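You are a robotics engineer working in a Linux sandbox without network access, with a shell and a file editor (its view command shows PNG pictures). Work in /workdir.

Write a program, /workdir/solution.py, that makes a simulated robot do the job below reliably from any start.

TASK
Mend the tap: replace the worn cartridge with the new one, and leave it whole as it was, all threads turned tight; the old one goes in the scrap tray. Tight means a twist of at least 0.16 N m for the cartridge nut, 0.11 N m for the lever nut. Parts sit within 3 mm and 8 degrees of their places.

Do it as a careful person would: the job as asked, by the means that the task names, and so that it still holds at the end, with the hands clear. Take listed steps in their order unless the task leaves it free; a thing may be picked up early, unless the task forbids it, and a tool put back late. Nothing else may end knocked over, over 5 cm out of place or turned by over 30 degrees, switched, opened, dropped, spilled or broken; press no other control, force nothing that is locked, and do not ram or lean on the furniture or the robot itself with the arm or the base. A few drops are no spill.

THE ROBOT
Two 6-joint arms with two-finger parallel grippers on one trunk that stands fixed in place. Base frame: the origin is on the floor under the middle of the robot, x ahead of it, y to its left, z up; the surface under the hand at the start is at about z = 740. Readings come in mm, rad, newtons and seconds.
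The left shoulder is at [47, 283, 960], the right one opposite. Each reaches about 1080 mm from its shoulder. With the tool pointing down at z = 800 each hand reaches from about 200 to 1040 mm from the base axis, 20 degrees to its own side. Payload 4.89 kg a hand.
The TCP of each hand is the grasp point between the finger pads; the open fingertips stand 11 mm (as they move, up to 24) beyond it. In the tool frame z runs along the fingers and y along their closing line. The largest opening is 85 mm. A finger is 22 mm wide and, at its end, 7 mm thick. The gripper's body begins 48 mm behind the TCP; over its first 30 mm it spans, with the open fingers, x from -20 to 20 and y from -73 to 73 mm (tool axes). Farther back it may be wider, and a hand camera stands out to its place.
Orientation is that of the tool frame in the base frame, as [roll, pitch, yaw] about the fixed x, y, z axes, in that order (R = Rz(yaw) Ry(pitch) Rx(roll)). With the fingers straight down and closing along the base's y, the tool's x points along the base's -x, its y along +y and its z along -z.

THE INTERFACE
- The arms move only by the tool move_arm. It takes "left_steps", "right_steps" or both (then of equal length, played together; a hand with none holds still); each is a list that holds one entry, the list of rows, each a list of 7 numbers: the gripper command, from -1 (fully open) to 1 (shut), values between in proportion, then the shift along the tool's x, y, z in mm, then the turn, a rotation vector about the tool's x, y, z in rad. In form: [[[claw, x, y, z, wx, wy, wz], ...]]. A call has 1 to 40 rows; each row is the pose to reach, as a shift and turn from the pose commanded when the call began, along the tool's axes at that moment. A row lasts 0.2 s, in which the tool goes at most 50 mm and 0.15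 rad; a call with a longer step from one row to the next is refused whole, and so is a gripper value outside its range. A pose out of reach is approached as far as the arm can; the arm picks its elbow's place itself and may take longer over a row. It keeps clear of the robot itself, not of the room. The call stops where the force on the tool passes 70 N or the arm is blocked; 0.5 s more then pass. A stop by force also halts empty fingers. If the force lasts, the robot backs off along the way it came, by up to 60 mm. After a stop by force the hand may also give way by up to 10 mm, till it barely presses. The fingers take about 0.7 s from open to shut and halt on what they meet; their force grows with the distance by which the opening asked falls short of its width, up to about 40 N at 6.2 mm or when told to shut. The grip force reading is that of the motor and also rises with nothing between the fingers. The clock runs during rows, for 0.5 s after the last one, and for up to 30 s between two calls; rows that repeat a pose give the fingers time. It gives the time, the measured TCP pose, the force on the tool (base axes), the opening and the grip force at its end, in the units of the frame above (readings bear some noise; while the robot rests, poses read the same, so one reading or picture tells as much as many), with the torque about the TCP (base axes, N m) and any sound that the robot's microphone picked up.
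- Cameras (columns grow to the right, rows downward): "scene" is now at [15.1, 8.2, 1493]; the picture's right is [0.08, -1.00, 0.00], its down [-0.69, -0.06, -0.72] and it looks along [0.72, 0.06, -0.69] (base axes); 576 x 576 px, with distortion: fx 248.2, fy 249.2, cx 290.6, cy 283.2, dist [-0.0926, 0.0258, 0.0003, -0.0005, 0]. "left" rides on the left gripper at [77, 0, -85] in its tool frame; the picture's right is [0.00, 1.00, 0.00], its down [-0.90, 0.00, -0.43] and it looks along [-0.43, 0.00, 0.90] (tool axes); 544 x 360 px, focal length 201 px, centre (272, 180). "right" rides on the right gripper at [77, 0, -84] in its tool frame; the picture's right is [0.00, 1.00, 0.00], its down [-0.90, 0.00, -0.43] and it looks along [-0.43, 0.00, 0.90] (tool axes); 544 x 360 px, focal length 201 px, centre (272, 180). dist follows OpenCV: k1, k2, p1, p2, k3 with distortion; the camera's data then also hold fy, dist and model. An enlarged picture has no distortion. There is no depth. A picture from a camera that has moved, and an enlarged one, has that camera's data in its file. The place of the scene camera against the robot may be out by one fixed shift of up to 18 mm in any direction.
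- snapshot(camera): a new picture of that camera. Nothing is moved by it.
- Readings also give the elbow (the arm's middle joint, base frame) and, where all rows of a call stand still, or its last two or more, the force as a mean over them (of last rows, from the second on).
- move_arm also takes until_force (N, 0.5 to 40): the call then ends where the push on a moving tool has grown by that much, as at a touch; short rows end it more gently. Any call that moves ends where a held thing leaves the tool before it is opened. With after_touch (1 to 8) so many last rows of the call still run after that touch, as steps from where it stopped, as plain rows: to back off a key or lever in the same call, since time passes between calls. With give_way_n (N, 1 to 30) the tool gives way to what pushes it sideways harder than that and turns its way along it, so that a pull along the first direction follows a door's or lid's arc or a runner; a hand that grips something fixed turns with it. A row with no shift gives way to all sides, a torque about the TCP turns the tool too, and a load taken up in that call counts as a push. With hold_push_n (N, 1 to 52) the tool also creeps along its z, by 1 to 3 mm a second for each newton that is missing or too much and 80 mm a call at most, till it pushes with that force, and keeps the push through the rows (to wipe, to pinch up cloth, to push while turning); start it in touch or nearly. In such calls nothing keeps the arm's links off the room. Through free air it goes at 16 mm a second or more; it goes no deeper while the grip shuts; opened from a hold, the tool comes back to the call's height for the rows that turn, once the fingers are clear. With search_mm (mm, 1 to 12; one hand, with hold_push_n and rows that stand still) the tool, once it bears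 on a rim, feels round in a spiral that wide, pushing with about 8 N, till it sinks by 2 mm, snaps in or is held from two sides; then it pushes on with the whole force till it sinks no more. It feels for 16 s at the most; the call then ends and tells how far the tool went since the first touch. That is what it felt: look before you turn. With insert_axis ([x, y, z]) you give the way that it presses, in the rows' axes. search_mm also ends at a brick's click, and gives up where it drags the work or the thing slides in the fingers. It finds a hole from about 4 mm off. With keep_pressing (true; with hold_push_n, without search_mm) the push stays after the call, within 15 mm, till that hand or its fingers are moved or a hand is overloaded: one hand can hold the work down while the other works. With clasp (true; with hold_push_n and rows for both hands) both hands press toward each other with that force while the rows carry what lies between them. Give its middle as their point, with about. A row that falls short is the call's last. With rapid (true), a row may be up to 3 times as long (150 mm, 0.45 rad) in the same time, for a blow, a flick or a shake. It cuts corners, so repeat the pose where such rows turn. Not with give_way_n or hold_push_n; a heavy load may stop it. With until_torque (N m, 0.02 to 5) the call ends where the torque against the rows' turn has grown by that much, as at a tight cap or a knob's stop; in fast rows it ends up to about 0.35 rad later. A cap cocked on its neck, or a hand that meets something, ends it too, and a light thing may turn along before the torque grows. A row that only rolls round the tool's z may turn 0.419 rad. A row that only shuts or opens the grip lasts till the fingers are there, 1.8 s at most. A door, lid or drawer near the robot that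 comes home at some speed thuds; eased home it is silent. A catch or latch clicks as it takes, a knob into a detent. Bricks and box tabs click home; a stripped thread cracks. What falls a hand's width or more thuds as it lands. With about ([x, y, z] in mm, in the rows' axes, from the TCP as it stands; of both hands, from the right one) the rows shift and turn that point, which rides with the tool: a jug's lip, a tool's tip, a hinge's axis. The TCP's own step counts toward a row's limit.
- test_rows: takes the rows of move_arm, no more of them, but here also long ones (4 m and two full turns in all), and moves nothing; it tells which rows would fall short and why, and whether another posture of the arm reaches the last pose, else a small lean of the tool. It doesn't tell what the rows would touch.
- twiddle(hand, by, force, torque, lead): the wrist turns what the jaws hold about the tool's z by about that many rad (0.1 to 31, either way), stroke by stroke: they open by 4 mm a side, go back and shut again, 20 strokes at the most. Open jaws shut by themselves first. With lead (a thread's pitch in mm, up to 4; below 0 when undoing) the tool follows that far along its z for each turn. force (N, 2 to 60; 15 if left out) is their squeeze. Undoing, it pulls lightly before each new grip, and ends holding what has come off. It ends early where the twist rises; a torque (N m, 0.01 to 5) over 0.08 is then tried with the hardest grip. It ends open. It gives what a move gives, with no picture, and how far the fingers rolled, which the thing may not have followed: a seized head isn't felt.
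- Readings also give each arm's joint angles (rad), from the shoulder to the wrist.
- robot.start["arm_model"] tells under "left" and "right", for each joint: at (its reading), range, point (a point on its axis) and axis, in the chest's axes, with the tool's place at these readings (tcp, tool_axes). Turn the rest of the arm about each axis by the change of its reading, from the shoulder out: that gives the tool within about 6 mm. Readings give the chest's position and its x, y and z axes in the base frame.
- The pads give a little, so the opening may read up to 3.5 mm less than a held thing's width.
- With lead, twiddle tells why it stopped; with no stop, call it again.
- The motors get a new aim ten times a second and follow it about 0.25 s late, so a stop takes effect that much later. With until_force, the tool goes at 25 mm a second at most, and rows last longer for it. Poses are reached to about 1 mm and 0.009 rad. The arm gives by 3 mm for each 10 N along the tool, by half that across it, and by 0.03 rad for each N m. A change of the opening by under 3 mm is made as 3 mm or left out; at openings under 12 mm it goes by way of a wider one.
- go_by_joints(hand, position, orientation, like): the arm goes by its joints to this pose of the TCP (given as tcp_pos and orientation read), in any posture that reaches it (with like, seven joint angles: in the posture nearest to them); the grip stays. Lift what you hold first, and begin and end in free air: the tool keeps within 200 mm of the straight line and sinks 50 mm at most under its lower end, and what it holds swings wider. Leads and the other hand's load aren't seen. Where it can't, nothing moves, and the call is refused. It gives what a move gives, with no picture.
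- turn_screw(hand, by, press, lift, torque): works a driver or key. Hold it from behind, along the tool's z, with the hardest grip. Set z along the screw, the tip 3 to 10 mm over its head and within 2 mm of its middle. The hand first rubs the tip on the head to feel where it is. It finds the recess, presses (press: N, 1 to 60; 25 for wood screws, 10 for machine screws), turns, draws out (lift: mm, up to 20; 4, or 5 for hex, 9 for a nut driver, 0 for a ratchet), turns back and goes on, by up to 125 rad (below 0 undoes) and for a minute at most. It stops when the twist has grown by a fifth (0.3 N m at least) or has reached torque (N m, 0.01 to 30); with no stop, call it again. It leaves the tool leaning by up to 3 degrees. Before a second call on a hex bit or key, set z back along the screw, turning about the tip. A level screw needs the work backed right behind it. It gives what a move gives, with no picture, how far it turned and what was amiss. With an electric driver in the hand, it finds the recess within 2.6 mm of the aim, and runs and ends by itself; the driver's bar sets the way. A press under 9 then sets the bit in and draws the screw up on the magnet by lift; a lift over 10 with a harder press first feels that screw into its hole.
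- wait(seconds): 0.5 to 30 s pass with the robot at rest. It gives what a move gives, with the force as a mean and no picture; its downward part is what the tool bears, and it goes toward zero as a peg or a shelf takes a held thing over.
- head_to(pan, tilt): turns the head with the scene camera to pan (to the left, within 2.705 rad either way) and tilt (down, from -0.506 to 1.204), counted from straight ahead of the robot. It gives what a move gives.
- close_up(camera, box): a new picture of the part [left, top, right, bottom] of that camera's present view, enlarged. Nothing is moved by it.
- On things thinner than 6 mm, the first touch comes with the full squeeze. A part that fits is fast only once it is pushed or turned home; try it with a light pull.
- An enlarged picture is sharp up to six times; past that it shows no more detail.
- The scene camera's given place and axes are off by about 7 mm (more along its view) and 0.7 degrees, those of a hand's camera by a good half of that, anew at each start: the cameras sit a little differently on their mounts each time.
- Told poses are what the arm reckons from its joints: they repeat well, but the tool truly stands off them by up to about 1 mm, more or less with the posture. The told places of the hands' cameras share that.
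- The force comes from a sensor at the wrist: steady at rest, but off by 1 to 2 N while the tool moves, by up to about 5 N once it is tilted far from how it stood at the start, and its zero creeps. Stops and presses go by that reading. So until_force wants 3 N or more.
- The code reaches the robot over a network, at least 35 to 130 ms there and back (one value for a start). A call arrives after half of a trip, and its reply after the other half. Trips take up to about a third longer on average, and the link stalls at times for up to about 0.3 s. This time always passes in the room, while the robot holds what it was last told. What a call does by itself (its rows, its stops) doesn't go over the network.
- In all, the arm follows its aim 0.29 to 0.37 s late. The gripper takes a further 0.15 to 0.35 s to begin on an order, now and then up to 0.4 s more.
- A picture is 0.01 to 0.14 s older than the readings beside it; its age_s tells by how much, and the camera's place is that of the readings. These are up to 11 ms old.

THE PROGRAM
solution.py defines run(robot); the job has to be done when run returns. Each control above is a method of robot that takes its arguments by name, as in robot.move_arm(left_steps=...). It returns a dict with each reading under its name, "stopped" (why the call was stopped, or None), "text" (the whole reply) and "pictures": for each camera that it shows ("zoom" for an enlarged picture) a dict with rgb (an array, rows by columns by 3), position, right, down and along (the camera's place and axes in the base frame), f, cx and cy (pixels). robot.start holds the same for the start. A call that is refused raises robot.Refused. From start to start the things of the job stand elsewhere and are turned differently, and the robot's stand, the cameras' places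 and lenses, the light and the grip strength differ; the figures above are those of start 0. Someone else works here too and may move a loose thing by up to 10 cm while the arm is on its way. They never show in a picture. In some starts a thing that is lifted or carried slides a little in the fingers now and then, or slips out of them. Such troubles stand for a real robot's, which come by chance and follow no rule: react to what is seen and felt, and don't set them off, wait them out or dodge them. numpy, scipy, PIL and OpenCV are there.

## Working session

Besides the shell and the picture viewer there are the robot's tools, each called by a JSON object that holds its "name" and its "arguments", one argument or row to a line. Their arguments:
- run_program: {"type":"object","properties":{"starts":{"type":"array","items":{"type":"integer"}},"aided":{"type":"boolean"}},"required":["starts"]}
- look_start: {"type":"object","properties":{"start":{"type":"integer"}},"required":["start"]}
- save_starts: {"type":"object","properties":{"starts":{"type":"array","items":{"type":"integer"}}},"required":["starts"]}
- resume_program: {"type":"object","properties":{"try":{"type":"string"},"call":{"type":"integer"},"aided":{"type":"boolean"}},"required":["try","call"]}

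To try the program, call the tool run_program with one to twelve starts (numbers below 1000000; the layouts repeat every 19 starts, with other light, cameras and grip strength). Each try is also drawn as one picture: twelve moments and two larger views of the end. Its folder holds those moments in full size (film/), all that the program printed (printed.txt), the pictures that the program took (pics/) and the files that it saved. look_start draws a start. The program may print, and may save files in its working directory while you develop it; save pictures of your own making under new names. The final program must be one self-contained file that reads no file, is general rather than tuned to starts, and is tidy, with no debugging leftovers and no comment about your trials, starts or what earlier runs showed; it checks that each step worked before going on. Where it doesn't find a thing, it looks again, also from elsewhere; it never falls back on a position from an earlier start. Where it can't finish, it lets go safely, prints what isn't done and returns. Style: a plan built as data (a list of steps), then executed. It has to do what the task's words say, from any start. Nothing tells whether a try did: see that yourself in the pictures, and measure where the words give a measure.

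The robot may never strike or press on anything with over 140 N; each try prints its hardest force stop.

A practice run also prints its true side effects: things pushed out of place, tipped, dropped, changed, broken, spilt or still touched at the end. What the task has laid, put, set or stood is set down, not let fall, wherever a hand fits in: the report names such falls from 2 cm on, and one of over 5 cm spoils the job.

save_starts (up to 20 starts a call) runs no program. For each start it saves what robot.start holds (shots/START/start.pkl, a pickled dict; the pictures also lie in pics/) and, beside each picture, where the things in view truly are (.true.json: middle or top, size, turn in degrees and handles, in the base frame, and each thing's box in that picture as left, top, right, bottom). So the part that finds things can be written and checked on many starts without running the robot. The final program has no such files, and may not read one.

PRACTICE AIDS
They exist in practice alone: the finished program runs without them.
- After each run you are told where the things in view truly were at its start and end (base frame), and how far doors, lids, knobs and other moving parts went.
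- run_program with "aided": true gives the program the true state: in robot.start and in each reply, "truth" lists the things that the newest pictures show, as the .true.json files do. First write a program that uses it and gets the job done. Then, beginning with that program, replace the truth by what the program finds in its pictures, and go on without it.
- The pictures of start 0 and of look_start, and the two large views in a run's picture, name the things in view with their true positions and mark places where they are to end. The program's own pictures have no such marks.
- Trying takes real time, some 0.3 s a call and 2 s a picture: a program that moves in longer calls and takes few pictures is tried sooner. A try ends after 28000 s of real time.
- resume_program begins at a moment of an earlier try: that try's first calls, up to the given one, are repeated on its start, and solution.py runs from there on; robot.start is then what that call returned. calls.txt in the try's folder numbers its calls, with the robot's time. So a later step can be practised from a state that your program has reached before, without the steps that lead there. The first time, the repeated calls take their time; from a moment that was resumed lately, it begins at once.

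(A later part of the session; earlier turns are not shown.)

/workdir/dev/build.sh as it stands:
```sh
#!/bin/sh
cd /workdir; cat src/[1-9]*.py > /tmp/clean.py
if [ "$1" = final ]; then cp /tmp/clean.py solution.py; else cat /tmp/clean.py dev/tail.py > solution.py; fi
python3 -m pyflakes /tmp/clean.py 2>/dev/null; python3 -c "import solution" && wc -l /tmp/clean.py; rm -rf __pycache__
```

```bash
cd /workdir; dev/build.sh final; cat src/3_vision.py
```

```text
1492 /tmp/clean.py
# ---------------------------------------------------------------- vision

TABLE_RGB = np.array([140.0, 160.0, 130.0])     # pictures are balanced so that the table has this colour


def ramp(value, low, high):
    return np.clip((value - low) / (high - low), 0, 1)


class View:
    """A colour-balanced picture from the hand's camera."""

    def __init__(self, picture, gain, bias, mount, error):
        axes = np.array([picture["right"], picture["down"], picture["along"]], float).T
        self.told = Pose(picture["position"] - bias, Rotation.from_matrix(axes).as_matrix())
        self.tool = self.told @ mount.inverse()
        self.f = picture["f"]
        self.centre = np.array([picture["cx"], picture["cy"]]) - 0.5
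        self.rgb = cv2.GaussianBlur((picture["rgb"] * gain).astype(np.float32), (0, 0), 0.7)
        self.maps = None
        self.correct(error)

    def correct(self, error):
        """Apply the camera's mounting error: a shift and a turn in its own axes."""
        self.camera = self.told @ Pose(error[:3], turn(error[3:]))

    def project(self, points):
        d = (np.asarray(points, float) - self.camera.pos) @ self.camera.rot
        return d[..., :2] / np.maximum(d[..., 2:], 1.0) * self.f + self.centre

    def ground(self, pixel, z):
        ray = self.camera.rot @ np.r_[(pixel - self.centre) / self.f, 1]
        return self.camera.pos + ray * (z - self.camera.pos[2]) / ray[2]

    def scale(self, point):
        """Pixels per mm at a point."""
        return self.f / ((point - self.camera.pos) @ self.camera.rot[:, 2])

    def colour(self, name):
        """How well each pixel fits a named colour, from 0 to 1."""
        if self.maps is None:
            r, g, b = self.rgb.transpose(2, 0, 1)
            total = r + g + b + 10
            level, green, warm, rosy = total / TABLE_RGB.sum(), (g - (r + b) / 2) / total, (r - b) / total, (r - g) / total
            table = ramp(green, 0.025, 0.042) * ramp(abs(warm - 0.023), 0.075, 0.05) * ramp(level, 0.25, 0.35)
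            red, blue = ramp(rosy, 0.15, 0.25), ramp(-warm, 0.12, 0.24)
            brass = ramp(warm, 0.23, 0.3) * (1 - red)
            wood = ramp(warm, 0.1, 0.14) * ramp(warm, 0.3, 0.25) * ramp(rosy, 0.13, 0.1) * ramp(rosy, 0, 0.02)
            ground = np.maximum(table, np.maximum(wood, red))
            dark = ramp(level, 0.65, 0.5) * (1 - np.maximum(red, blue)) * (1 - brass)
            self.maps = dict(
                table=table, other=1 - table, red=red, blue=blue, brass=brass, wood=wood, plain=1 - brass,
                grey=(1 - table) * (1 - np.maximum(red, blue)), steel=(1 - ground) * (1 - np.maximum(brass, blue)),
                ground=ground, light=ramp(level, 0.4, 0.6), dark=dark, black=dark * (1 - ground))
        return self.maps[name]

    def sample(self, image, pixels):
        """Values at an array of pixels with two leading axes; 0 outside the picture."""
        return cv2.remap(image, np.ascontiguousarray(pixels, np.float32), None, cv2.INTER_LINEAR)

    def plan(self, name, grid, offset=(0, 0, 0)):
        """A colour as seen at the points of a level grid."""
        return self.sample(self.colour(name), self.project(grid + offset))


def level_grid(centre, half, step):
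    ticks = step * np.arange(-(half // step), half // step + 1)
    x, y = np.meshgrid(ticks, ticks)
    return np.dstack([x, y, np.zeros_like(x)]) + centre


def disc(radius):
    return cv2.getStructuringElement(cv2.MORPH_ELLIPSE, (2 * int(radius) + 1,) * 2)


def peaks(score, grid, least, apart):
    """Indices of the three highest separate peaks of a score on a grid."""
    score, found = score.copy(), []
    while score.max() > least and len(found) < 3:
        found.append(np.unravel_index(score.argmax(), score.shape))
        score[np.linalg.norm(grid - grid[found[-1]], axis=2) < apart] = 0
    return found


def find_oblongs(view, colour, grid, size):
    """Poses of the oblongs of a colour and size on a level grid, the best match first."""
    seen = view.plan(colour, grid)
    patch = level_grid(np.zeros(3), size[1], grid[0, 1, 0] - grid[0, 0, 0])
    yaws, scores = np.radians(np.arange(-90, 90, 6)), []
    for yaw in yaws:
        beyond = (np.abs(patch @ turn(yaw * UP))[..., :2] - np.array(size) / 2).max(2)
        inside, around = beyond < 0, (beyond >= 0) & (beyond < 20)
        scores.append(cv2.filter2D(seen, -1, inside / inside.sum() - around / around.sum()))
    scores = np.array(scores)
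    return [upright(grid[v, u], yaws[scores[:, v, u].argmax()]) for v, u in peaks(scores.max(0), grid, 0.4, size[1])]


def round_spots(mask, area):
    """Middles of the compact blobs of about an area."""
    _, _, stats, middles = cv2.connectedComponentsWithStats(mask.astype(np.uint8))
    return [middle for (_, _, w, h, n), middle in zip(stats[1:], middles[1:])
            if 0.3 * area < n < 2.2 * area and n > 0.55 * w * h]


def find_dots(view, foot):
    """The pixels of the lever's two dots and the lever's pose, if its foot is at a height."""
    z = foot + DOTS[0, 2]
    area = np.pi * (3 * view.f / (view.camera.pos[2] - z)) ** 2
    r, g, b = view.rgb.transpose(2, 0, 1)
    best, least = None, 2.0
    for red in round_spots(r - np.maximum(g, b) > 58, area):
        for blue in round_spots(b - np.maximum(g, r) > 32, area):
            left, right = view.ground(red, z), view.ground(blue, z)
            miss = abs(np.linalg.norm(left - right) - np.linalg.norm(DOTS[0] - DOTS[1]))
            if miss < least:
                yaw = np.arctan2(right[0] - left[0], left[1] - right[1])
                pos = (left + right) / 2 - turn(yaw * UP) @ DOTS.mean(0)
                best, least = (red, blue, upright(pos, yaw)), miss
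    return best


def find_hole(view, near):
    """The pixel of the dark hole in the lever nut's top, which lies close to a point."""
    scale = view.scale(near)
    half = int(6 * scale)
    u, v = view.project(near).astype(int) - half
    grey = view.rgb[max(v, 0):v + 2 * half, max(u, 0):u + 2 * half].mean(2)
    if grey.shape != (2 * half, 2 * half):
        return None
    spots = round_spots(grey < (np.median(grey) + np.percentile(grey, 3)) / 2, np.pi * (2.4 * scale) ** 2)
    return min(spots, key=lambda spot: np.linalg.norm(spot - half)) + [u, v] if spots else None


def calibrate(views, top):
    """The camera's mounting error and the lever's pose, from views all round the whole tap.

    top is the height of the lever nut's top, as felt with the fingers."""
    foot = top - LEVER_NUT.height - LEVER.height
    marks = np.r_[DOTS, [[0, 0, top - foot]]]
    sightings, guesses = [], []
    for view in views:
        dots = find_dots(view, foot)
        hole = find_hole(view, dots[2](marks[2])) if dots else None
        if hole is not None:
            sightings.append((view, np.array([dots[0], dots[1], hole])))
            guesses.append(dots[2])
    if len(sightings) < len(views) - 2:
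        raise Trouble("the marks on the lever were not seen from enough sides")

    def misses(x):
        lever = upright([x[6], x[7], foot], x[8])
        rows = [x[3:6] * 5]
        for view, pixels in sightings:
            view.correct(x[:6])
            rows.append((view.project(lever(marks)) - pixels).ravel() / view.scale(lever.pos))
        return np.concatenate(rows)

    start = np.r_[np.zeros(6), guesses[0].pos[:2], guesses[0].yaw]
    fit = least_squares(misses, start, loss="soft_l1", f_scale=0.2, x_scale=[1, 1, 1, .01, .01, .01, 1, 1, .03])
    if np.median(np.abs(fit.fun)) > 0.25:
        raise Trouble("the views of the tap do not agree")
    return fit.x[:6], upright([fit.x[6], fit.x[7], foot], fit.x[8])


def spot(part, view, centre, half, quarters=0):
    """Scores and rough poses of a part that rests within a square, tipped by some quarter turns; the best first."""
    if part is LEVER:
        dots = find_dots(view, centre[2])
        return [(1.0, dots[2])] if dots else []
    yaws, cells = (ROUND, 40) if quarters == 1 else ([0.0], 110)
    grid, patches = level_grid(centre, half, max(1.0, half / cells)), part.looks[quarters].patches
    scores = np.ones((len(yaws), *grid.shape[:2]))
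    for score, yaw in zip(scores, yaws):
        for colour, points in patches:
            score *= np.mean([view.plan(colour, grid, point) for point in points @ turn(-yaw * UP)], axis=0)
    best = scores.max(0) ** (1 / len(patches))
    return [(best[v, u], part.resting(grid[v, u], yaws[scores[:, v, u].argmax()], quarters))
            for v, u in peaks(best, grid, 0.5, 30)]


def outline(part, view, pose):
    """Points on the edges that a part shows in a view (in its own frame), and their directions."""
    look, eye = part.looks[pose.quarters], pose.inverse()(view.camera.pos)
    toward, distance = np.arctan2(eye[1], eye[0]), np.hypot(eye[0], eye[1])
    points, tangents = [], []

    def add(line):
        points.append(line)
        tangents.append(np.gradient(line, axis=0))

    for radius, z, least, most in look.rims:
        circle = ring(radius, z, int(24 + 3 * radius))
        facing = circle @ heading(toward) / radius
        seen = circle[(facing >= least - 1e-6) & (facing <= most + 1e-6)]
        points.append(seen)
        tangents.append(np.cross(UP, seen))
    for radius, low, high in look.walls:
        if distance > 1.5 * radius:
            for side in (-1, 1):
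                rim = radius * heading(toward + side * np.arccos(radius / distance))
                add(segment(rim + low * UP, rim + high * UP, 12))
    for line in look.edges:
        add(line)
    if part.period == QUARTER and not pose.quarters:
        corners = np.c_[STEM, np.zeros(4)]
        front = [(a + b) @ (eye - a) > 0 for a, b in zip(corners, np.roll(corners, -1, 0))]
        for k in range(4):
            a, b = corners[k], corners[(k + 1) % 4]
            add(segment(0.85 * a + 0.15 * b, 0.15 * a + 0.85 * b, 12) + (44.5 if front[k] else 62) * UP)
            if front[k] != front[k - 1]:
                add(segment(0.96 * a + 46 * UP, 0.96 * a + 61 * UP, 10))
    points, tangents = np.concatenate(points), np.concatenate(tangents)
    return points, tangents / np.linalg.norm(tangents, axis=1, keepdims=True)


def drawn_outline(part, view, pose):
    """A part's outline: its points, their pixels, and the directions across it in the picture."""
    points, tangents = outline(part, view, pose)
    pixels = view.project(pose(points))
    along = view.project(pose(points + 0.1 * tangents)) - pixels
    return points, pixels, along[:, ::-1] * [1, -1] / np.linalg.norm(along, axis=1, keepdims=True)


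def edge_profiles(part, view, pose, reach):
    """Edge strength across a part's outline, up to a number of mm to either side."""
    points, pixels, normals = drawn_outline(part, view, pose)
    scale = view.scale(pose.pos)
    gap = max(2, int(round(0.5 * scale)))
    count = int(np.ceil(2 * reach * scale))
    ticks = 0.5 * np.arange(-count - gap, count + gap + 1)
    probes = pixels[:, None] + ticks[:, None] * normals[:, None]
    values = np.sqrt(view.sample(view.rgb, probes) + 10)
    strength = np.linalg.norm(values[:, 2 * gap:] - values[:, :-2 * gap], axis=2)
    inside = ((probes > 0) & (probes < np.array(view.rgb.shape[1::-1]) - 1)).all(axis=(1, 2))
    return points, pixels, normals, ticks[gap:-gap] / scale, strength * inside[:, None]


def edge_score(part, view, pose):
    """How much of a part's outline lies on edges, from 0 to 1."""
    return np.tanh(edge_profiles(part, view, pose, 0.15)[4].mean(1) / 1.5).mean()


def fit_outline(part, view, pose_at, slack, reaches=(2.5, 1.6, 1.0, 0.6, 0.4)):
    """Move a part's outline on to the edges in a view.

    pose_at turns a vector of offsets into a pose; slack tells how large each is likely to be.
    Returns the offsets and the share of the outline that found an edge."""
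    x = np.zeros(len(slack))
    for reach in reaches:
        points, pixels, normals, ticks, strength = edge_profiles(part, view, pose_at(x), reach)
        crests = np.zeros_like(strength)
        crests[:, 1:-1] = strength[:, 1:-1] * (strength[:, 1:-1] >= np.maximum(strength[:, :-2], strength[:, 2:]))
        best = (np.sqrt(crests) * np.exp(-(ticks / reach) ** 2)).argmax(1)
        weights = ramp(crests[np.arange(len(best)), best], 0.3, 1.0)

        def misses(offsets):
            pose = pose_at(offsets)
            across = ((view.project(pose(points)) - pixels) * normals).sum(1) / view.scale(pose.pos)
            return np.r_[weights * (across - ticks[best]), 0.1 * offsets / slack]

        fit = least_squares(misses, x, loss="cauchy", f_scale=reach / 3, x_scale=slack)
        x = fit.x
    return x, np.mean((weights > 0.5) & (np.abs(fit.fun[:len(weights)]) < 0.3))


def fit_resting(part, view, guess):
    """The exact pose of a part that rests near a guess, and how well its outline fits."""
    def pose_at(x):
        swivel, pivot = turn(x[2] * UP * bool(part.period or guess.quarters == 1)), guess(part.height / 2 * UP)
        return Pose(pivot - swivel @ pivot + [x[0], x[1], 0], swivel) @ guess

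    slack = np.array([3, 3, 0.2 if guess.quarters else 0.05])
    x, share = fit_outline(part, view, pose_at, slack)
    if part.period == QUARTER and not guess.quarters:
        guess = max((upright(pose_at(x).pos, yaw) for yaw in np.radians(np.arange(-45, 45, 1.5))),
                    key=lambda pose: edge_score(part, view, pose))
        x, share = fit_outline(part, view, pose_at, slack, (0.8, 0.5, 0.4))
    return pose_at(x), share


def sweep(part, view, guess):
    """Of the poses round a rough guess at a fallen part, the one whose outline meets most edges."""
    middle = guess(part.height / 2 * UP)
    shifts = level_grid(np.zeros(3), 7, 0.7).reshape(-1, 3)
    offsets = view.project(middle + shifts) - view.project(middle)
    tones, found = np.sqrt(view.rgb + 10), []
    for yaw in np.radians(np.arange(0, 360, 4)) if guess.quarters == 1 else [0.0]:
        pose = Pose(middle - turn(yaw * UP) @ middle, turn(yaw * UP)) @ guess
        _, pixels, normals = drawn_outline(part, view, pose)
        sides = [view.sample(tones, pixels + side * view.scale(middle) * normals + offsets[:, None]) for side in (-0.6, 0.6)]
        scores = np.tanh(np.linalg.norm(sides[0] - sides[1], axis=2)).mean(1)
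        found.append((scores.max(), Pose(pose.pos + shifts[scores.argmax()], pose.rot)))
    return max(found, key=lambda item: item[0])[1]


def recognise(part, view, standing):
    """The pose of a part that stands about as guessed, or has fallen over there, and how well its outline fits."""
    guesses = [standing] + [sweep(part, view, guess) for quarters in range(1, len(part.looks))
                            for _, guess in spot(part, view, standing.pos, 18, quarters)[:1]]
    return max((fit_resting(part, view, guess) for guess in guesses), key=lambda fit: fit[1])


def fit_held(part, view, held):
    """Where a part sits between the pads now (in the tool's frame), and how well its outline fits."""
    pivot = held((part.tips + 8) * UP)

    def slid(x):
        tilt = turn([0, x[2], 0])
        return Pose(pivot - tilt @ pivot + [x[0], x[3], x[1]], tilt) @ held

    x, share = fit_outline(part, view, lambda x: view.tool @ slid(x), np.array([0.7, 0.7, 0.015, 0.3]))
    return slid(x), share


def apparent_shift(part, view, first, second):
    """How far apart a part's outlines lie in a view at two poses, in mm."""
    points = outline(part, view, first)[0]
    gaps = np.linalg.norm(view.project(first(points)) - view.project(second(points)), axis=1)
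    return np.percentile(gaps, 90) / view.scale(first(part.middle))
```

```bash
cd /workdir; cat src/4_hand.py src/5_bench.py
```

```text
# ---------------------------------------------------------------- the hand

FULL_OPENING = 85.0
WRIST_SWING = 2.75      # how far the last joint is turned either way


def fingertip(width):
    """How far the fingertips stand beyond the TCP at an opening."""
    return np.interp(width, [0, 8, 16, 24, 40, 48, 60, 85], [23.8, 24.2, 24.1, 23.9, 22.5, 21.2, 18.8, 10.7])


class Hand:
    """One arm with its gripper and camera, driven by poses in the base frame."""

    def __init__(self, robot, side):
        self.robot, self.side = robot, side
        self.read(robot.start)
        self.aim = self.pose                    # what the arm was last told; rows count from it
        self.opening = FULL_OPENING
        model = robot.start["arm_model"][side]
        joints, axes = np.array(model["point"]), np.array(model["axis"])
        self.base = joints[0] + robot.start["chest position"]
        self.wrist_sense = np.sign(axes[6, 2])
        self.offset = (joints[5] - joints[0]) @ axes[1]
        self.arm_length = sum(np.linalg.norm(np.cross(joints[b] - joints[a], axes[1])) for a, b in ((1, 3), (3, 4)))
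        self.wrist_length = abs((joints[6] - joints[5]) @ axes[5])
        self.tool_length = abs(joints[5, 2] - model["tcp"][2])
        self.gain, self.bias, self.error = np.ones(3), np.zeros(3), np.zeros(6)
        self.lens = View(robot.start["pictures"][side], self.gain, self.bias, upright([0, 0, 0]), self.error)
        self.mount = self.pose.inverse() @ self.lens.told

    def read(self, reply):
        def value(name):
            return reply[f"{self.side}_{name}"]

        self.pose = Pose(np.array(value("tcp_pos"), float), Rotation.from_euler("xyz", value("orientation")).as_matrix())
        self.force = np.array(value("force"), float)
        self.twist = value("torque")[2]
        self.width = value("grip_width")
        self.wrist = value("joint angles")[6]
        self.text = reply["text"]

    # -- the arm's shape

    def bearing(self, pos):
        """The direction in which the arm stretches to a place."""
        way = pos[:2] - self.base[:2]
        return np.arctan2(way[1], way[0]) - np.arcsin(self.offset / max(np.linalg.norm(way), 200))

    def angles(self, tool):
        """The yaw, as the wrist can take it, and the pitch of a pose."""
        bearing = self.bearing(tool.pos)
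        yaw = bearing + wrap(tool.yaw - bearing)
        return yaw, np.arctan2(tool.rot[:, 2] @ heading(yaw), -tool.rot[2, 2])

    def wrist_joints(self, tool):
        """The middles of the wrist's joints, from the tool to the forearm."""
        outer = tool([0, 0, -self.tool_length])
        side = heading(self.bearing(outer) + np.pi / 2)
        link = np.cross(tool.rot[:, 2], side)
        inner = outer - self.wrist_length * link / np.linalg.norm(link)
        return np.array([outer, inner, inner - self.offset * side])

    def spare_reach(self, tool):
        """By how much the arm could stretch further at a pose."""
        return self.arm_length - np.linalg.norm(self.wrist_joints(tool)[2] - self.base)

    def can_take(self, tool, spare=8):
        outer, inner, _ = self.wrist_joints(tool)
        swing = np.arccos(np.clip((inner - outer) @ tool.rot[:, 0] / self.wrist_length, -1, 1))
        return swing < WRIST_SWING + 0.05 and self.spare_reach(tool) > spare

    def drawn_in(self, tool):
        """A pose, brought nearer to the shoulder if the arm is too short for it."""
        return Pose(tool.pos - 1.5 * max(5 - self.spare_reach(tool), 0) * heading(self.bearing(tool.pos)), tool.rot)

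    def balls(self, tool, opening):
        """Rows of x, y, z and radius: balls that enclose the hand and wrist."""
        y, z = opening / 2, fingertip(opening)
        balls = [(x, s * (y + 4), z - 5, 5) for x in (-6, 6) for s in (-1, 1)]
        balls += [(0, s * b, c, r) for s in (-1, 1) for b, c, r in ((y + 8, z - 26, 14), (y + 14, -30, 20), (52, -62, 23))]
        balls = np.array(balls + [(0, 0, -95, 44), (0, 0, -160, 44), (48, 0, -100, 25), (80, 0, -96, 27)], float)
        return np.r_[np.c_[tool(balls[:, :3]), balls[:, 3]], np.c_[self.wrist_joints(tool), [55, 55, 55]]]

    def line(self, start, end, step=30.0):
        """The poses on a straight way, at most a row apart."""
        a, b = (np.r_[tool.pos, self.angles(tool)] for tool in (start, end))

        skew = turn_vector(stance(a[:3], *a[3:]).rot.T @ start.rot)

        def poses(count):
            shares = np.linspace(0, 1, int(np.ceil(max(count, 1))) + 1)
            return [self.drawn_in(stance(point[:3], *point[3:]) @ Pose(np.zeros(3), turn((1 - share) * skew)))
                    for share, point in zip(shares, a + np.outer(shares, b - a))]

        path = poses(max(np.linalg.norm((b - a)[:3]) / step, np.abs(np.r_[(b - a)[3:], skew]).sum() / 0.125))
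        longest = np.linalg.norm(np.diff([tool.pos for tool in path], axis=0), axis=1).max()
        return (path if longest < 40 else poses(len(path) * longest / 35))[1:]

    # -- moving

    def play(self, rows, **options):
        """Run rows (shift and turn from the aim); tells whether the call was stopped."""
        steps = [[[1 - 2 * self.opening / FULL_OPENING, *map(float, row)] for row in rows]]
        reply = self.robot.move_arm(**{f"{self.side}_steps": steps}, **options)
        self.read(reply)
        self.aim = self.pose if reply["stopped"] else self.aim @ Pose(np.array(rows[-1][:3]), turn(rows[-1][3:]))
        return bool(reply["stopped"])

    def move(self, tool, step=30.0):
        """Go straight to a pose through free air."""
        path = self.line(self.aim, tool, step)
        for first in range(0, len(path), 22):
            moves = [self.aim.inverse() @ pose for pose in path[first:first + 22]]
            stopped = self.play([np.r_[move.pos, turn_vector(move.rot)] for move in moves + moves[-1:]])
            if np.linalg.norm(self.aim.pos - self.pose.pos) > 6:
                self.open_to(self.opening)
            if stopped or np.linalg.norm(self.aim.pos - self.pose.pos) > 6:
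                self.shift(30, 10)
                self.aim = self.pose
                raise Trouble("the hand was stopped on its way" if stopped else "the arm fell short")
        lag = self.aim.inverse() @ self.pose
        self.aim = self.aim @ Pose(0.5 * lag.pos, turn(0.5 * turn_vector(lag.rot)))

    def shift(self, rise, step=2.0, **options):
        """Go straight up or down from the aim, also in touch; tells whether the hand was stopped."""
        count = int(np.clip(np.ceil(abs(rise) / step), 1, 39))
        rows = [np.r_[UP @ self.aim.rot * rise * (k + 1) / count, 0, 0, 0] for k in range(count)]
        return self.play(rows + rows[-1:], **options)

    def feel(self, z, force=4.0, step=2.0):
        """Go down to a height, unless the hand touches something first; tells whether it did."""
        while self.aim.pos[2] - z > 0.05:
            if self.shift(-min(self.aim.pos[2] - z, 38 * step), step, until_force=force):
                return True
        return False

    def spin(self, angle, lead=0.0, step=0.38, **options):
        """Roll the wrist, anticlockwise from above, following a thread; tells whether it was stopped."""
        count = max(int(np.ceil(abs(angle) / step)), 1)
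        row = np.array([0, 0, -lead / (2 * np.pi), 0, 0, -1]) * angle / count
        for first in range(0, count, 39):
            rows = [row * (k + 1) for k in range(min(39, count - first))]
            if self.play(rows + rows[-1:], **options):
                return True
        return False

    def room_to_spin(self, sense):
        return WRIST_SWING - sense * self.wrist_sense * self.wrist

    def open_to(self, opening):
        self.opening = min(opening, FULL_OPENING)
        self.play([np.zeros(6)] * 2)

    def look(self, point=None, half=None):
        """A picture; given a point, an enlarged one that shows some mm round it."""
        if point is None:
            picture = self.robot.snapshot(camera=self.side)["pictures"][self.side]
        else:
            self.lens.told = self.pose @ self.mount
            self.lens.correct(self.error)
            size = np.array(self.lens.rgb.shape[1::-1])
            box = size / 2 * np.clip(2 * half * self.lens.scale(point) / size[1], 1 / 6, 0.9)
            middle = np.clip(self.lens.project(point), box, size - box)
            corners = [int(round(x)) for x in np.r_[middle - box, middle + box]]
            picture = self.robot.close_up(camera=self.side, box=corners)["pictures"]["zoom"]
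        return View(picture, self.gain, self.bias, self.mount, self.error)

    def match_camera(self, views, poses):
        """Make the camera's told places agree with the tool's, from views at several yaws and their poses.

        They differ by one shift in the base frame and one in the tool's; returns the first."""
        gaps = np.concatenate([view.tool.pos - pose.pos for view, pose in zip(views, poses)])
        shifts = np.linalg.lstsq(np.vstack([np.c_[np.eye(3), pose.rot[:, :2]] for pose in poses]), gaps, rcond=None)[0]
        self.bias = self.bias + shifts[:3]
        self.mount = upright([*shifts[3:], 0]) @ self.mount
        return shifts[:3]


# ---------------------------------------------------------------- the bench

class Bench:
    """What is known of the table and the things on it."""
    CELL, TALL = 10.0, 290.0        # whatever is large and unknown counts as this tall

    def __init__(self):
        self.level = 740.0
        self.tap = self.tray = None
        self.fitted = [WORN, CARTRIDGE_NUT, DOME, LEVER, LEVER_NUT]
        self.loose = {}
        self.grid = level_grid([700, 0, self.level], 1000, self.CELL)
        self.bare = np.zeros(self.grid.shape[:2], bool)
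        self.room = np.full(self.bare.shape, 1000.0)        # each cell's distance from the tall things
        self.inland = np.zeros(self.bare.shape)             # and from the table's edge

    def seat(self, part):
        return self.tap.raised(part.seat)

    @property
    def top(self):
        """The height of the tap, as far as it is built up."""
        return self.level + max([BODY_HEIGHT] + [part.seat + part.height for part in self.fitted])

    def floor(self, place):
        """The point on the board, in the tray or on the table, under a place."""
        for pose, size, height in ((self.tap, BOARD_SIZE, BOARD_HEIGHT), (self.tray, TRAY_SIZE, TRAY_FLOOR)):
            if pose is not None and within(place, pose, size):
                return np.r_[place[:2], self.level + height]
        return np.r_[place[:2], self.level]

    def under(self, part, pose):
        return self.floor(pose(part.height / 2 * UP))

    def leave(self, part, pose):
        """Note that a part has come to rest under a pose."""
        self.loose[part] = part.resting(self.under(part, pose), pose.yaw, pose.quarters)

    def in_tray(self, part):
        return part in self.loose and within(self.under(part, self.loose[part]), self.tray, np.array(TRAY_SIZE) - 20)

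    def note(self, view):
        """Take in where a view shows bare table; large things other than tap and tray count as tall."""
        self.grid[..., 2] = self.level
        table = cv2.morphologyEx((view.plan("table", self.grid) > 0.5).astype(np.uint8), cv2.MORPH_OPEN, disc(1))
        labels = cv2.connectedComponents(table)[1]
        self.bare |= labels == 1 + np.bincount(labels.ravel(), minlength=2)[1:].argmax()
        hull = cv2.convexHull(cv2.findNonZero(self.bare.astype(np.uint8)))
        self.inland = self.distances(cv2.fillConvexPoly(np.zeros(self.bare.shape, np.uint8), hull, 1))
        unknown = ~self.bare & (self.inland > 0)
        for pose, size in ((self.tap, BOARD_SIZE), (self.tray, TRAY_SIZE)):
            if pose is not None:
                unknown &= ~within(self.grid, pose, np.array(size) + 40)
        tall = cv2.morphologyEx(unknown.astype(np.uint8), cv2.MORPH_OPEN, disc(4))
        self.room = self.distances(1 - tall)

    def distances(self, mask):
        return cv2.distanceTransform(mask.astype(np.uint8), cv2.DIST_L2, 5) * self.CELL

    def cells(self, points):
        steps = np.round((points[..., :2] - self.grid[0, 0, :2]) / self.CELL)
        return tuple(np.clip(steps, 0, len(self.grid) - 1).astype(int).T[::-1])

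    def columns(self, but=None):
        """Rows of x, y, top and radius: upright cylinders that enclose the known things."""
        shapes = [(pose(points) + radius * UP * (pose.quarters == 1), radius) for part, pose in self.loose.items()
                  if part is not but for points, radius in part.columns]
        if self.tap is not None:
            board = level_grid(BOARD_HEIGHT * UP, 80, 10).reshape(-1, 3)
            shapes += [(self.tap(board[np.abs(board[:, 0]) < BOARD_SIZE[0] / 2]), 12), (self.tap([BODY_HEIGHT * UP]), 26),
                       (self.tap(segment([0, 0, SPOUT_HEIGHT], [-SPOUT_LENGTH, 0, SPOUT_HEIGHT])), 17)]
            shapes += [(self.seat(part)(points), radius) for part in self.fitted for points, radius in part.columns]
        if self.tray is not None:
            corners = np.c_[np.sign(STEM) * TRAY_SIZE / 2, np.full(4, TRAY_HEIGHT)]
            shapes += [(self.tray(segment(a, b, 14)), 6) for a, b in zip(corners, np.roll(corners, 1, 0))]
        return np.concatenate([np.zeros((0, 4))] + [np.c_[points, np.full(len(points), r)] for points, r in shapes])

    def clearance(self, balls, columns):
        """The least gap between some balls (rows of x, y, z and radius) and the things on the table."""
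        beside = np.linalg.norm(balls[:, None, :2] - columns[:, :2], axis=2) - columns[:, 3]
        known = np.hypot(np.maximum(beside, 0), np.maximum(balls[:, None, 2] - columns[:, 2], 0)).min(1, initial=1000)
        unknown = np.hypot(self.room[self.cells(balls)], np.maximum(balls[:, 2] - self.level - self.TALL, 0))
        return (np.minimum(known, unknown) - balls[:, 3]).min()

    def in_sight(self, point, eye, columns):
        return self.clearance(np.c_[segment(point, eye, 120), np.zeros(120)], columns) > 0

    def free_places(self, part):
        """Places on the bare table with room round them, the handiest first."""
        free = (self.distances(self.bare) > 60) & (self.room > 130)
        places = self.grid[free]
        columns = self.columns(but=part)
        own = np.concatenate([points for points, _ in part.columns])[:, :2] @ self.tap.rot[:2, :2].T
        gaps = np.min([np.linalg.norm(places[:, None, :2] + point - columns[:, :2], axis=2) - columns[:, 3]
                       for point in own], axis=(0, 2))
        ways = places - self.tap.pos
        cost = (np.linalg.norm(ways, axis=1) + np.maximum(ways[:, 0], 0) + 5 * np.maximum(95 - gaps, 0)
                + np.maximum(300 - self.inland[free], 0))
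        return places[np.argsort(cost)]
```

```bash
cd /workdir; sed -n 1,350p src/6_job.py
```

```text
# ---------------------------------------------------------------- the job

PITCHES = (0, 0.15, -0.15, 0.3, -0.3, 0.45, -0.45)
LOOKOUTS = ((520, 120), (560, -80), (620, 330), (400, 120))     # x and y, to the hand's own side
LEANS = (0.65 - QUARTER, 0.65)      # the pitches between which a fallen part is given a quarter turn
NUDGES = [(0, 0)] + [(r, a) for r in (0.9, 1.8) for a in np.radians([0, 180, 90, 270, 45, 225, 135, 315])]


class Job:
    def __init__(self, robot):
        self.hand, self.spare = Hand(robot, "left"), Hand(robot, "right")
        self.bench = Bench()
        self.part = None        # what the hand holds
        self.held = None        # its pose in the tool's frame
        self.width = None       # how wide it is between the pads
        self.gripped = None     # how the camera saw it there when it was taken
        self.misses = []        # where the hand has reached for it in vain

    # -- getting about

    def clearance(self, tool, columns, opening=None):
        """The least gap between the hand at a pose, with what it holds, and the things round it."""
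        balls = self.hand.balls(tool, self.hand.width if opening is None else opening)
        over_table = min(z - radius for _, _, z, radius in balls if radius > 22) - self.bench.level
        if self.part is not None:
            pose = tool @ self.held
            for points, radius in self.part.columns:
                middles = pose(points) + radius * UP * (1 - pose.quarters % 2)
                balls = np.r_[balls, np.c_[middles, np.full(len(middles), 1.3 * radius)]]
        return min(self.bench.clearance(balls, columns), over_table)

    def travel(self, end):
        """Go to a pose, rising only as far as the things on the way demand."""
        hand, start, columns = self.hand, self.hand.aim, self.bench.columns()
        margin = min(20, self.clearance(start, columns) - 1, self.clearance(end, columns) - 1)
        for height in np.arange(min(start.pos[2], end.pos[2]), self.bench.level + 520, 15):
            over = [tool.raised(max(height - tool.pos[2], 0)) for tool in (start, end)]
            if all(self.clearance(tool, columns) >= margin for tool in hand.line(*over, 15)):
                break
        else:
            over = [start, end]
        for tool in (*over, end):
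            if np.abs(tool.pos - hand.aim.pos).max() > 2 or tool is end:
                hand.move(tool)

    def best(self, tools, yaw, opening, but=None, headroom=0):
        """Of some poses the best: within reach, clear of things, upright, and near a yaw."""
        hand, columns = self.hand, self.bench.columns(but)

        def merit(tool):
            gap = self.clearance(tool, columns, opening)
            ease = min(gap, 14) + min(hand.spare_reach(tool), 40) / 5 - 2 * abs(wrap(tool.yaw - yaw))
            return gap > 2, -round(abs(hand.angles(tool)[1]) / 0.15), ease

        tools = [tool for tool in tools if hand.can_take(tool.raised(headroom))]
        if not tools:
            raise Trouble("a place is out of the arm's reach")
        return max(tools, key=merit)

    def look_over(self, place, yaw=0.0, part=None):
        """Bring the camera to where it has a good view of a place, or of a part there."""
        hand, columns = self.hand, self.bench.columns(but=part)
        tools = [stance(place, a, pitch) @ upright([0, 0, -225]) for a in ROUND[::2] for pitch in PITCHES]
        tools = [tool for tool in tools if hand.can_take(tool)]
        clear = [tool for tool in tools if self.bench.in_sight(place + 10 * UP, tool(hand.mount.pos), columns)]
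        self.travel(self.best(clear or tools, yaw, hand.width))

    def look_out(self, x, y):
        """Go high over the table and take a wide view of it."""
        outward = np.sign(self.hand.base[1])
        self.travel(stance([x, outward * y, self.bench.level + 510], 0, 0.2))
        return self.hand.look()

    # -- finding things

    def find_tap(self):
        hand, bench = self.hand, self.bench
        self.spare.move(stance([380, 560 * np.sign(self.spare.base[1]), bench.level + 410]))
        for x, y in LOOKOUTS:
            view = self.look_out(x, y)
            hand.gain = hand.gain * TABLE_RGB / np.median(view.rgb[40:200, 120:420], axis=(0, 1))
            view = hand.look()
            grid = level_grid([700, 0, bench.level + BOARD_HEIGHT], 700, 4)
            trays = find_oblongs(view, "red", grid, TRAY_SIZE)
            bench.tray = trays[0].raised(-BOARD_HEIGHT) if trays else bench.tray
            for board in find_oblongs(view, "wood", grid, BOARD_SIZE):
                hand.move(stance(board.pos + [-60, 0, 324]))
                dots = find_dots(hand.look(board.pos + LEVER.seat * UP, 90), bench.level + LEVER.seat)
                if dots:
                    bench.tap = dots[2].raised(-LEVER.seat)
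                    bench.note(view)
                    return
        raise Trouble("the tap was not found")

    def measure_tap(self):
        """Calibrate the camera on the tap, and find the tap's axis, height and the way its lever points."""
        hand, bench = self.hand, self.bench
        views, poses, wide = [], [], []
        for height, swing in ((340, 0.3), (300, 1.9), (225, 2.4), (225, 0.8), (225, -0.8), (225, -2.4), (300, -1.3)):
            hand.move(stance(bench.tap.pos + height * UP, hand.bearing(bench.tap.pos) + swing))
            views.append(hand.look(bench.seat(LEVER)([-10, 0, 25]), 55))
            poses.append(hand.pose)
            wide += [hand.look()] if height >= 300 else []
        bias = hand.match_camera(views, poses)
        for view in views + wide:
            view.told.pos -= bias
        lever = calibrate(views, bench.top)[1]
        hand.open_to(0)
        hand.move(stance(np.r_[lever.pos[:2], bench.top + fingertip(0) + 25], hand.bearing(lever.pos)))
        if not hand.feel(bench.top + fingertip(0) - 20):
            raise Trouble("the top of the tap was not felt")
        top = hand.pose.pos[2] - fingertip(0)
        hand.shift(20, 10)
        hand.open_to(FULL_OPENING)
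        hand.error, lever = calibrate(views, top)
        bench.tap = lever.raised(-LEVER.seat)
        bench.level = bench.tap.pos[2]
        for view in wide:
            view.correct(hand.error)
            bench.note(view)

    def find_tray(self):
        hand, bench = self.hand, self.bench

        def see(centre, half):
            grid = level_grid(np.r_[centre[:2], bench.level + TRAY_HEIGHT - 6], half, 4)
            trays = find_oblongs(hand.look(), "red", grid, TRAY_SIZE)
            return upright(np.r_[trays[0].pos[:2], bench.level], trays[0].yaw) if trays else None

        for lookout in (None, *LOOKOUTS):
            tray = bench.tray
            if lookout:
                self.look_out(*lookout)
                tray = see(np.array([700, 0]), 700)
            if tray is not None:
                self.look_over(tray.pos + (60 * UP if self.part else 0), hand.bearing(tray.pos))
                tray = see(tray.pos, 240)
            if tray is not None:
                bench.tray = tray
                return
        raise Trouble("the scrap tray was not found")

    def at_hand(self, place):
        """Whether a place is over the table and within the arm's reach."""
        tool = stance(np.r_[place[:2], self.bench.level + 140], self.hand.bearing(place), max(PITCHES))
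        return self.bench.inland[self.bench.cells(place)] > 20 and self.hand.can_take(tool)

    def in_sight(self, part, pose, view):
        """Whether a part at a pose would be at hand, and not in or behind something else."""
        middle = pose(part.height / 2 * UP)
        return self.at_hand(middle) and self.bench.in_sight(middle + 5 * UP, view.camera.pos, self.bench.columns(but=part))

    def sightings(self, part, centre, half):
        """Scores and rough poses of what may be a part, in a picture of some mm round a place."""
        view = self.hand.look(centre, half)
        return [(score, pose) for quarters in range(len(part.looks))
                for score, pose in spot(part, view, centre, 130, quarters) if self.in_sight(part, pose, view)]

    def likeliest(self, part, seen, apart):
        """The best four of some sightings that lie apart."""
        kept = []
        for score, pose in sorted(seen, key=lambda item: 0.1 * bool(item[1].quarters) - item[0]):
            if all(np.linalg.norm((pose(part.middle) - other(part.middle))[:2]) > apart for _, other in kept):
                kept.append((score, pose))
        return kept[:4]

    def guesses(self, part):
        """Places where a part may be: where it was last, wherever it seems to be from high up, and round the tap."""
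        bench = self.bench
        if part in bench.loose:
            yield bench.under(part, bench.loose[part])
        tiles = level_grid([700, 0, bench.level], 960, 240).reshape(-1, 3)
        tiles = [tile for tile in tiles if any(map(self.at_hand, tile + ring(100, 0)))]
        for lookout in LOOKOUTS:
            self.look_out(*lookout)
            seen = [item for tile in tiles for item in self.sightings(part, tile, 170)]
            yield from [bench.under(part, pose) for _, pose in self.likeliest(part, seen, 70)]
        yield from map(bench.floor, bench.tap(ring(70, 0, 4) @ turn(0.8 * UP)))

    def find(self, part):
        """Note where a loose part is; tells whether it was made out clearly, as one that leans on something is not."""
        hand, bench = self.hand, self.bench
        last_yaw = bench.loose[part].yaw if part in bench.loose else 0.0
        doubts = []
        for place in self.guesses(part):
            self.look_over(place, part=part)
            for score, guess in self.likeliest(part, self.sightings(part, place, 150), 8):
                view, floor = hand.look(guess(part.middle), part.span), bench.under(part, guess)
                standing = (spot(part, view, floor, 18) or [(0, upright(floor, guess.yaw))])[0][1]
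                pose, share = recognise(part, view, standing)
                if not self.in_sight(part, pose, view):
                    continue
                if not part.period and not pose.quarters:
                    pose = upright(pose.pos, last_yaw)
                share -= 0.08 * sum(np.linalg.norm(pose(part.middle) - miss) < 30 for miss in self.misses)
                if share > 0.42:
                    bench.loose[part] = pose
                    return True
                if score > 0.75:
                    doubts.append((share, pose))
        if not doubts:
            raise Trouble(f"the {part.name} was not found")
        bench.loose[part] = max(doubts, key=lambda doubt: doubt[0])[1]
        return False

    # -- taking and leaving parts

    def pitches(self, part):
        """The pitches at which a part may be gripped.  Leaning, the hand reaches further towards the tray."""
        if part is not WORN:
            return [0] if part in self.bench.fitted else PITCHES
        hand, place = self.hand, self.bench.tray.pos + 110 * UP
        return [pitch for pitch in PITCHES if hand.can_take(stance(place, hand.bearing(place), pitch), 25)] or [max(PITCHES)]

    def grasps(self, part, pose):
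        """The poses in which the tool can grip a part."""
        if pose.quarters:
            return self.fallen_grasps(part, pose)
        yaws = pose.yaw + np.arange(0, 2 * np.pi - 0.1, min(part.period, np.pi)) if part.period else ROUND
        pad, pitches = upright([0, 0, 8 - fingertip(part.width)]), self.pitches(part)
        return [stance(pose.pos + (part.tips + 8 + 11 * abs(pitch)) * UP, yaw, pitch) @ pad
                for yaw in yaws for pitch in pitches]

    def holds(self):
        return -3 < self.hand.width - self.width < 2

    def reach_round(self, part, tool, slack=4):
        """Lower the open fingers round a part."""
        hand = self.hand
        if hand.feel(tool.pos[2], 6, 4) and hand.pose.pos[2] > tool.pos[2] + slack:
            hand.shift(part.height, 10)
            raise Trouble(f"the fingers did not get round the {part.name}")

    def grip(self, part, width=None):
        self.width = width or part.width
        self.hand.open_to(0)
        if not self.holds():
            self.hand.open_to(self.width + 20)
            self.hand.shift(part.height + 10, 10)
            raise Trouble(f"the grip on the {part.name} failed")

    def take(self, part, held):
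        """Note that the hand holds a part."""
        self.part, self.held, self.misses = part, held, []
        self.bench.loose.pop(part, None)
        if part in self.bench.fitted:
            self.bench.fitted.remove(part)

    def see_held(self, held):
        """Where the held part is seen in the tool's frame, how well it is seen, and how far it seems from a pose."""
        part, tool = self.part, self.hand.pose
        view = self.hand.look((tool @ held)(part.middle), part.span)
        seen, share = fit_held(part, view, held)
        return seen, share, apparent_shift(part, view, tool @ held, tool @ seen)

    def close_in(self, part, clear):
        """Bring the hand over a loose part and have a close look; returns the grasp."""
        hand, bench = self.hand, self.bench
        for _ in range(3):
            known = bench.loose[part]
            for opening in part.across(known) + np.array([20, 9]):
                tool = self.best(self.grasps(part, known), 0.0, opening, part, 110)
                if self.clearance(tool, bench.columns(but=part), opening) > 6:
                    break
            over = tool.raised(bench.under(part, known)[2] + part.tallness(known) + 48 - tool.pos[2])
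            if self.clearance(over, bench.columns(), opening) < 0:
                raise Trouble(f"there is no room for the hand at the {part.name}")
            if self.clearance(over, bench.columns()) < 8:
                hand.open_to(opening)
            self.travel(over)
            view = hand.look(known(part.middle), part.span)
            pose, share = recognise(part, view, upright(bench.under(part, known), known.yaw))
            if share < (0.35 if pose.quarters else 0.45):
                if clear:
                    break
                pose = known
            bench.loose[part] = pose
            if pose.quarters == known.quarters:
                hand.open_to(opening)
                return min(self.grasps(part, pose), key=lambda other: np.abs(other.rot - tool.rot).sum())
        raise Trouble(f"the {part.name} is no longer where it was seen")

    def pick_up(self, part):
        """Take a loose part upright.  One that leans on something is first moved into the open."""
        hand, bench = self.hand, self.bench
        for _ in range(5):
            hand.open_to(FULL_OPENING)
            clear = self.find(part)
            self.misses.append(bench.loose[part](part.middle))
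            tool = self.close_in(part, clear)
            hand.move(tool.raised(hand.aim.pos[2] - tool.pos[2]), 10)
            self.reach_round(part, tool, 4 if clear else part.radius)
            self.grip(part, part.across(bench.loose[part]))
            if not clear:
                self.take(part, hand.pose.inverse() @ bench.loose[part])
                self.lift(20)
                self.lay_aside()
            elif bench.loose[part].quarters:
                self.stand_up(part, tool)
            else:
                break
        else:
            raise Trouble(f"the {part.name} does not stay upright")
        held = hand.pose.inverse() @ bench.loose[part]
        held.pos[1] = 0
        self.take(part, held)
        self.gripped = self.see_held(held)
        self.lift(20)

    def lift(self, rise, step=8.0):
        if self.hand.shift(rise, step) or not self.holds():
            raise Trouble(f"the {self.part.name} slipped out of the fingers")

    def placings(self, place, yaws=ROUND, quarters=(0, 1, -1, 2)):
        """The poses of the tool in which the held part rests at a place."""
        tools = [self.part.resting(place, yaw, tipped) @ self.held.inverse() for yaw in yaws for tipped in quarters]
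        return [tool for tool in tools if LEANS[0] - 0.1 < self.hand.angles(tool)[1] < LEANS[1] + 0.1]

    def over_tap(self):
        return np.linalg.norm(((self.hand.pose @ self.held).pos - self.bench.tap.pos)[:2]) < 10

    def let_go(self):
        """Open the fingers, take them up off the part, and note where it stays."""
        bench, part, pose = self.bench, self.part, self.hand.pose @ self.held
        if self.over_tap():
            bench.fitted.append(part)
        else:
            bench.leave(part, pose)
        self.part = None
        self.hand.open_to(self.width + 18)
        self.hand.shift(part.height - part.tips + 15, 10)

    def set_down(self, tool):
        """Stand the held part where it is with the tool at a pose."""
        hand, part = self.hand, self.part
        self.travel(tool.raised(40))
        touched = hand.feel(tool.pos[2] + 10, 5, 5) or hand.feel(tool.pos[2] - 12)
        if not self.holds():
            raise Trouble(f"the {part.name} slipped out of the fingers")
        if touched and hand.pose.pos[2] > tool.pos[2] + 4:
            hand.feel(tool.pos[2], 15)
        if not touched or hand.pose.pos[2] > tool.pos[2] + 22:
            hand.shift(30, 10)
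            raise Trouble(f"the {part.name} did not come to stand where it should")

    def open_places(self):
        """Free places for the held part within easy reach, the handiest first."""
        hand, columns = self.hand, self.bench.columns()
        for place in self.bench.free_places(self.part):
            if (110 < hand.spare_reach(stance(place + 225 * UP, hand.bearing(place))) < 420
```

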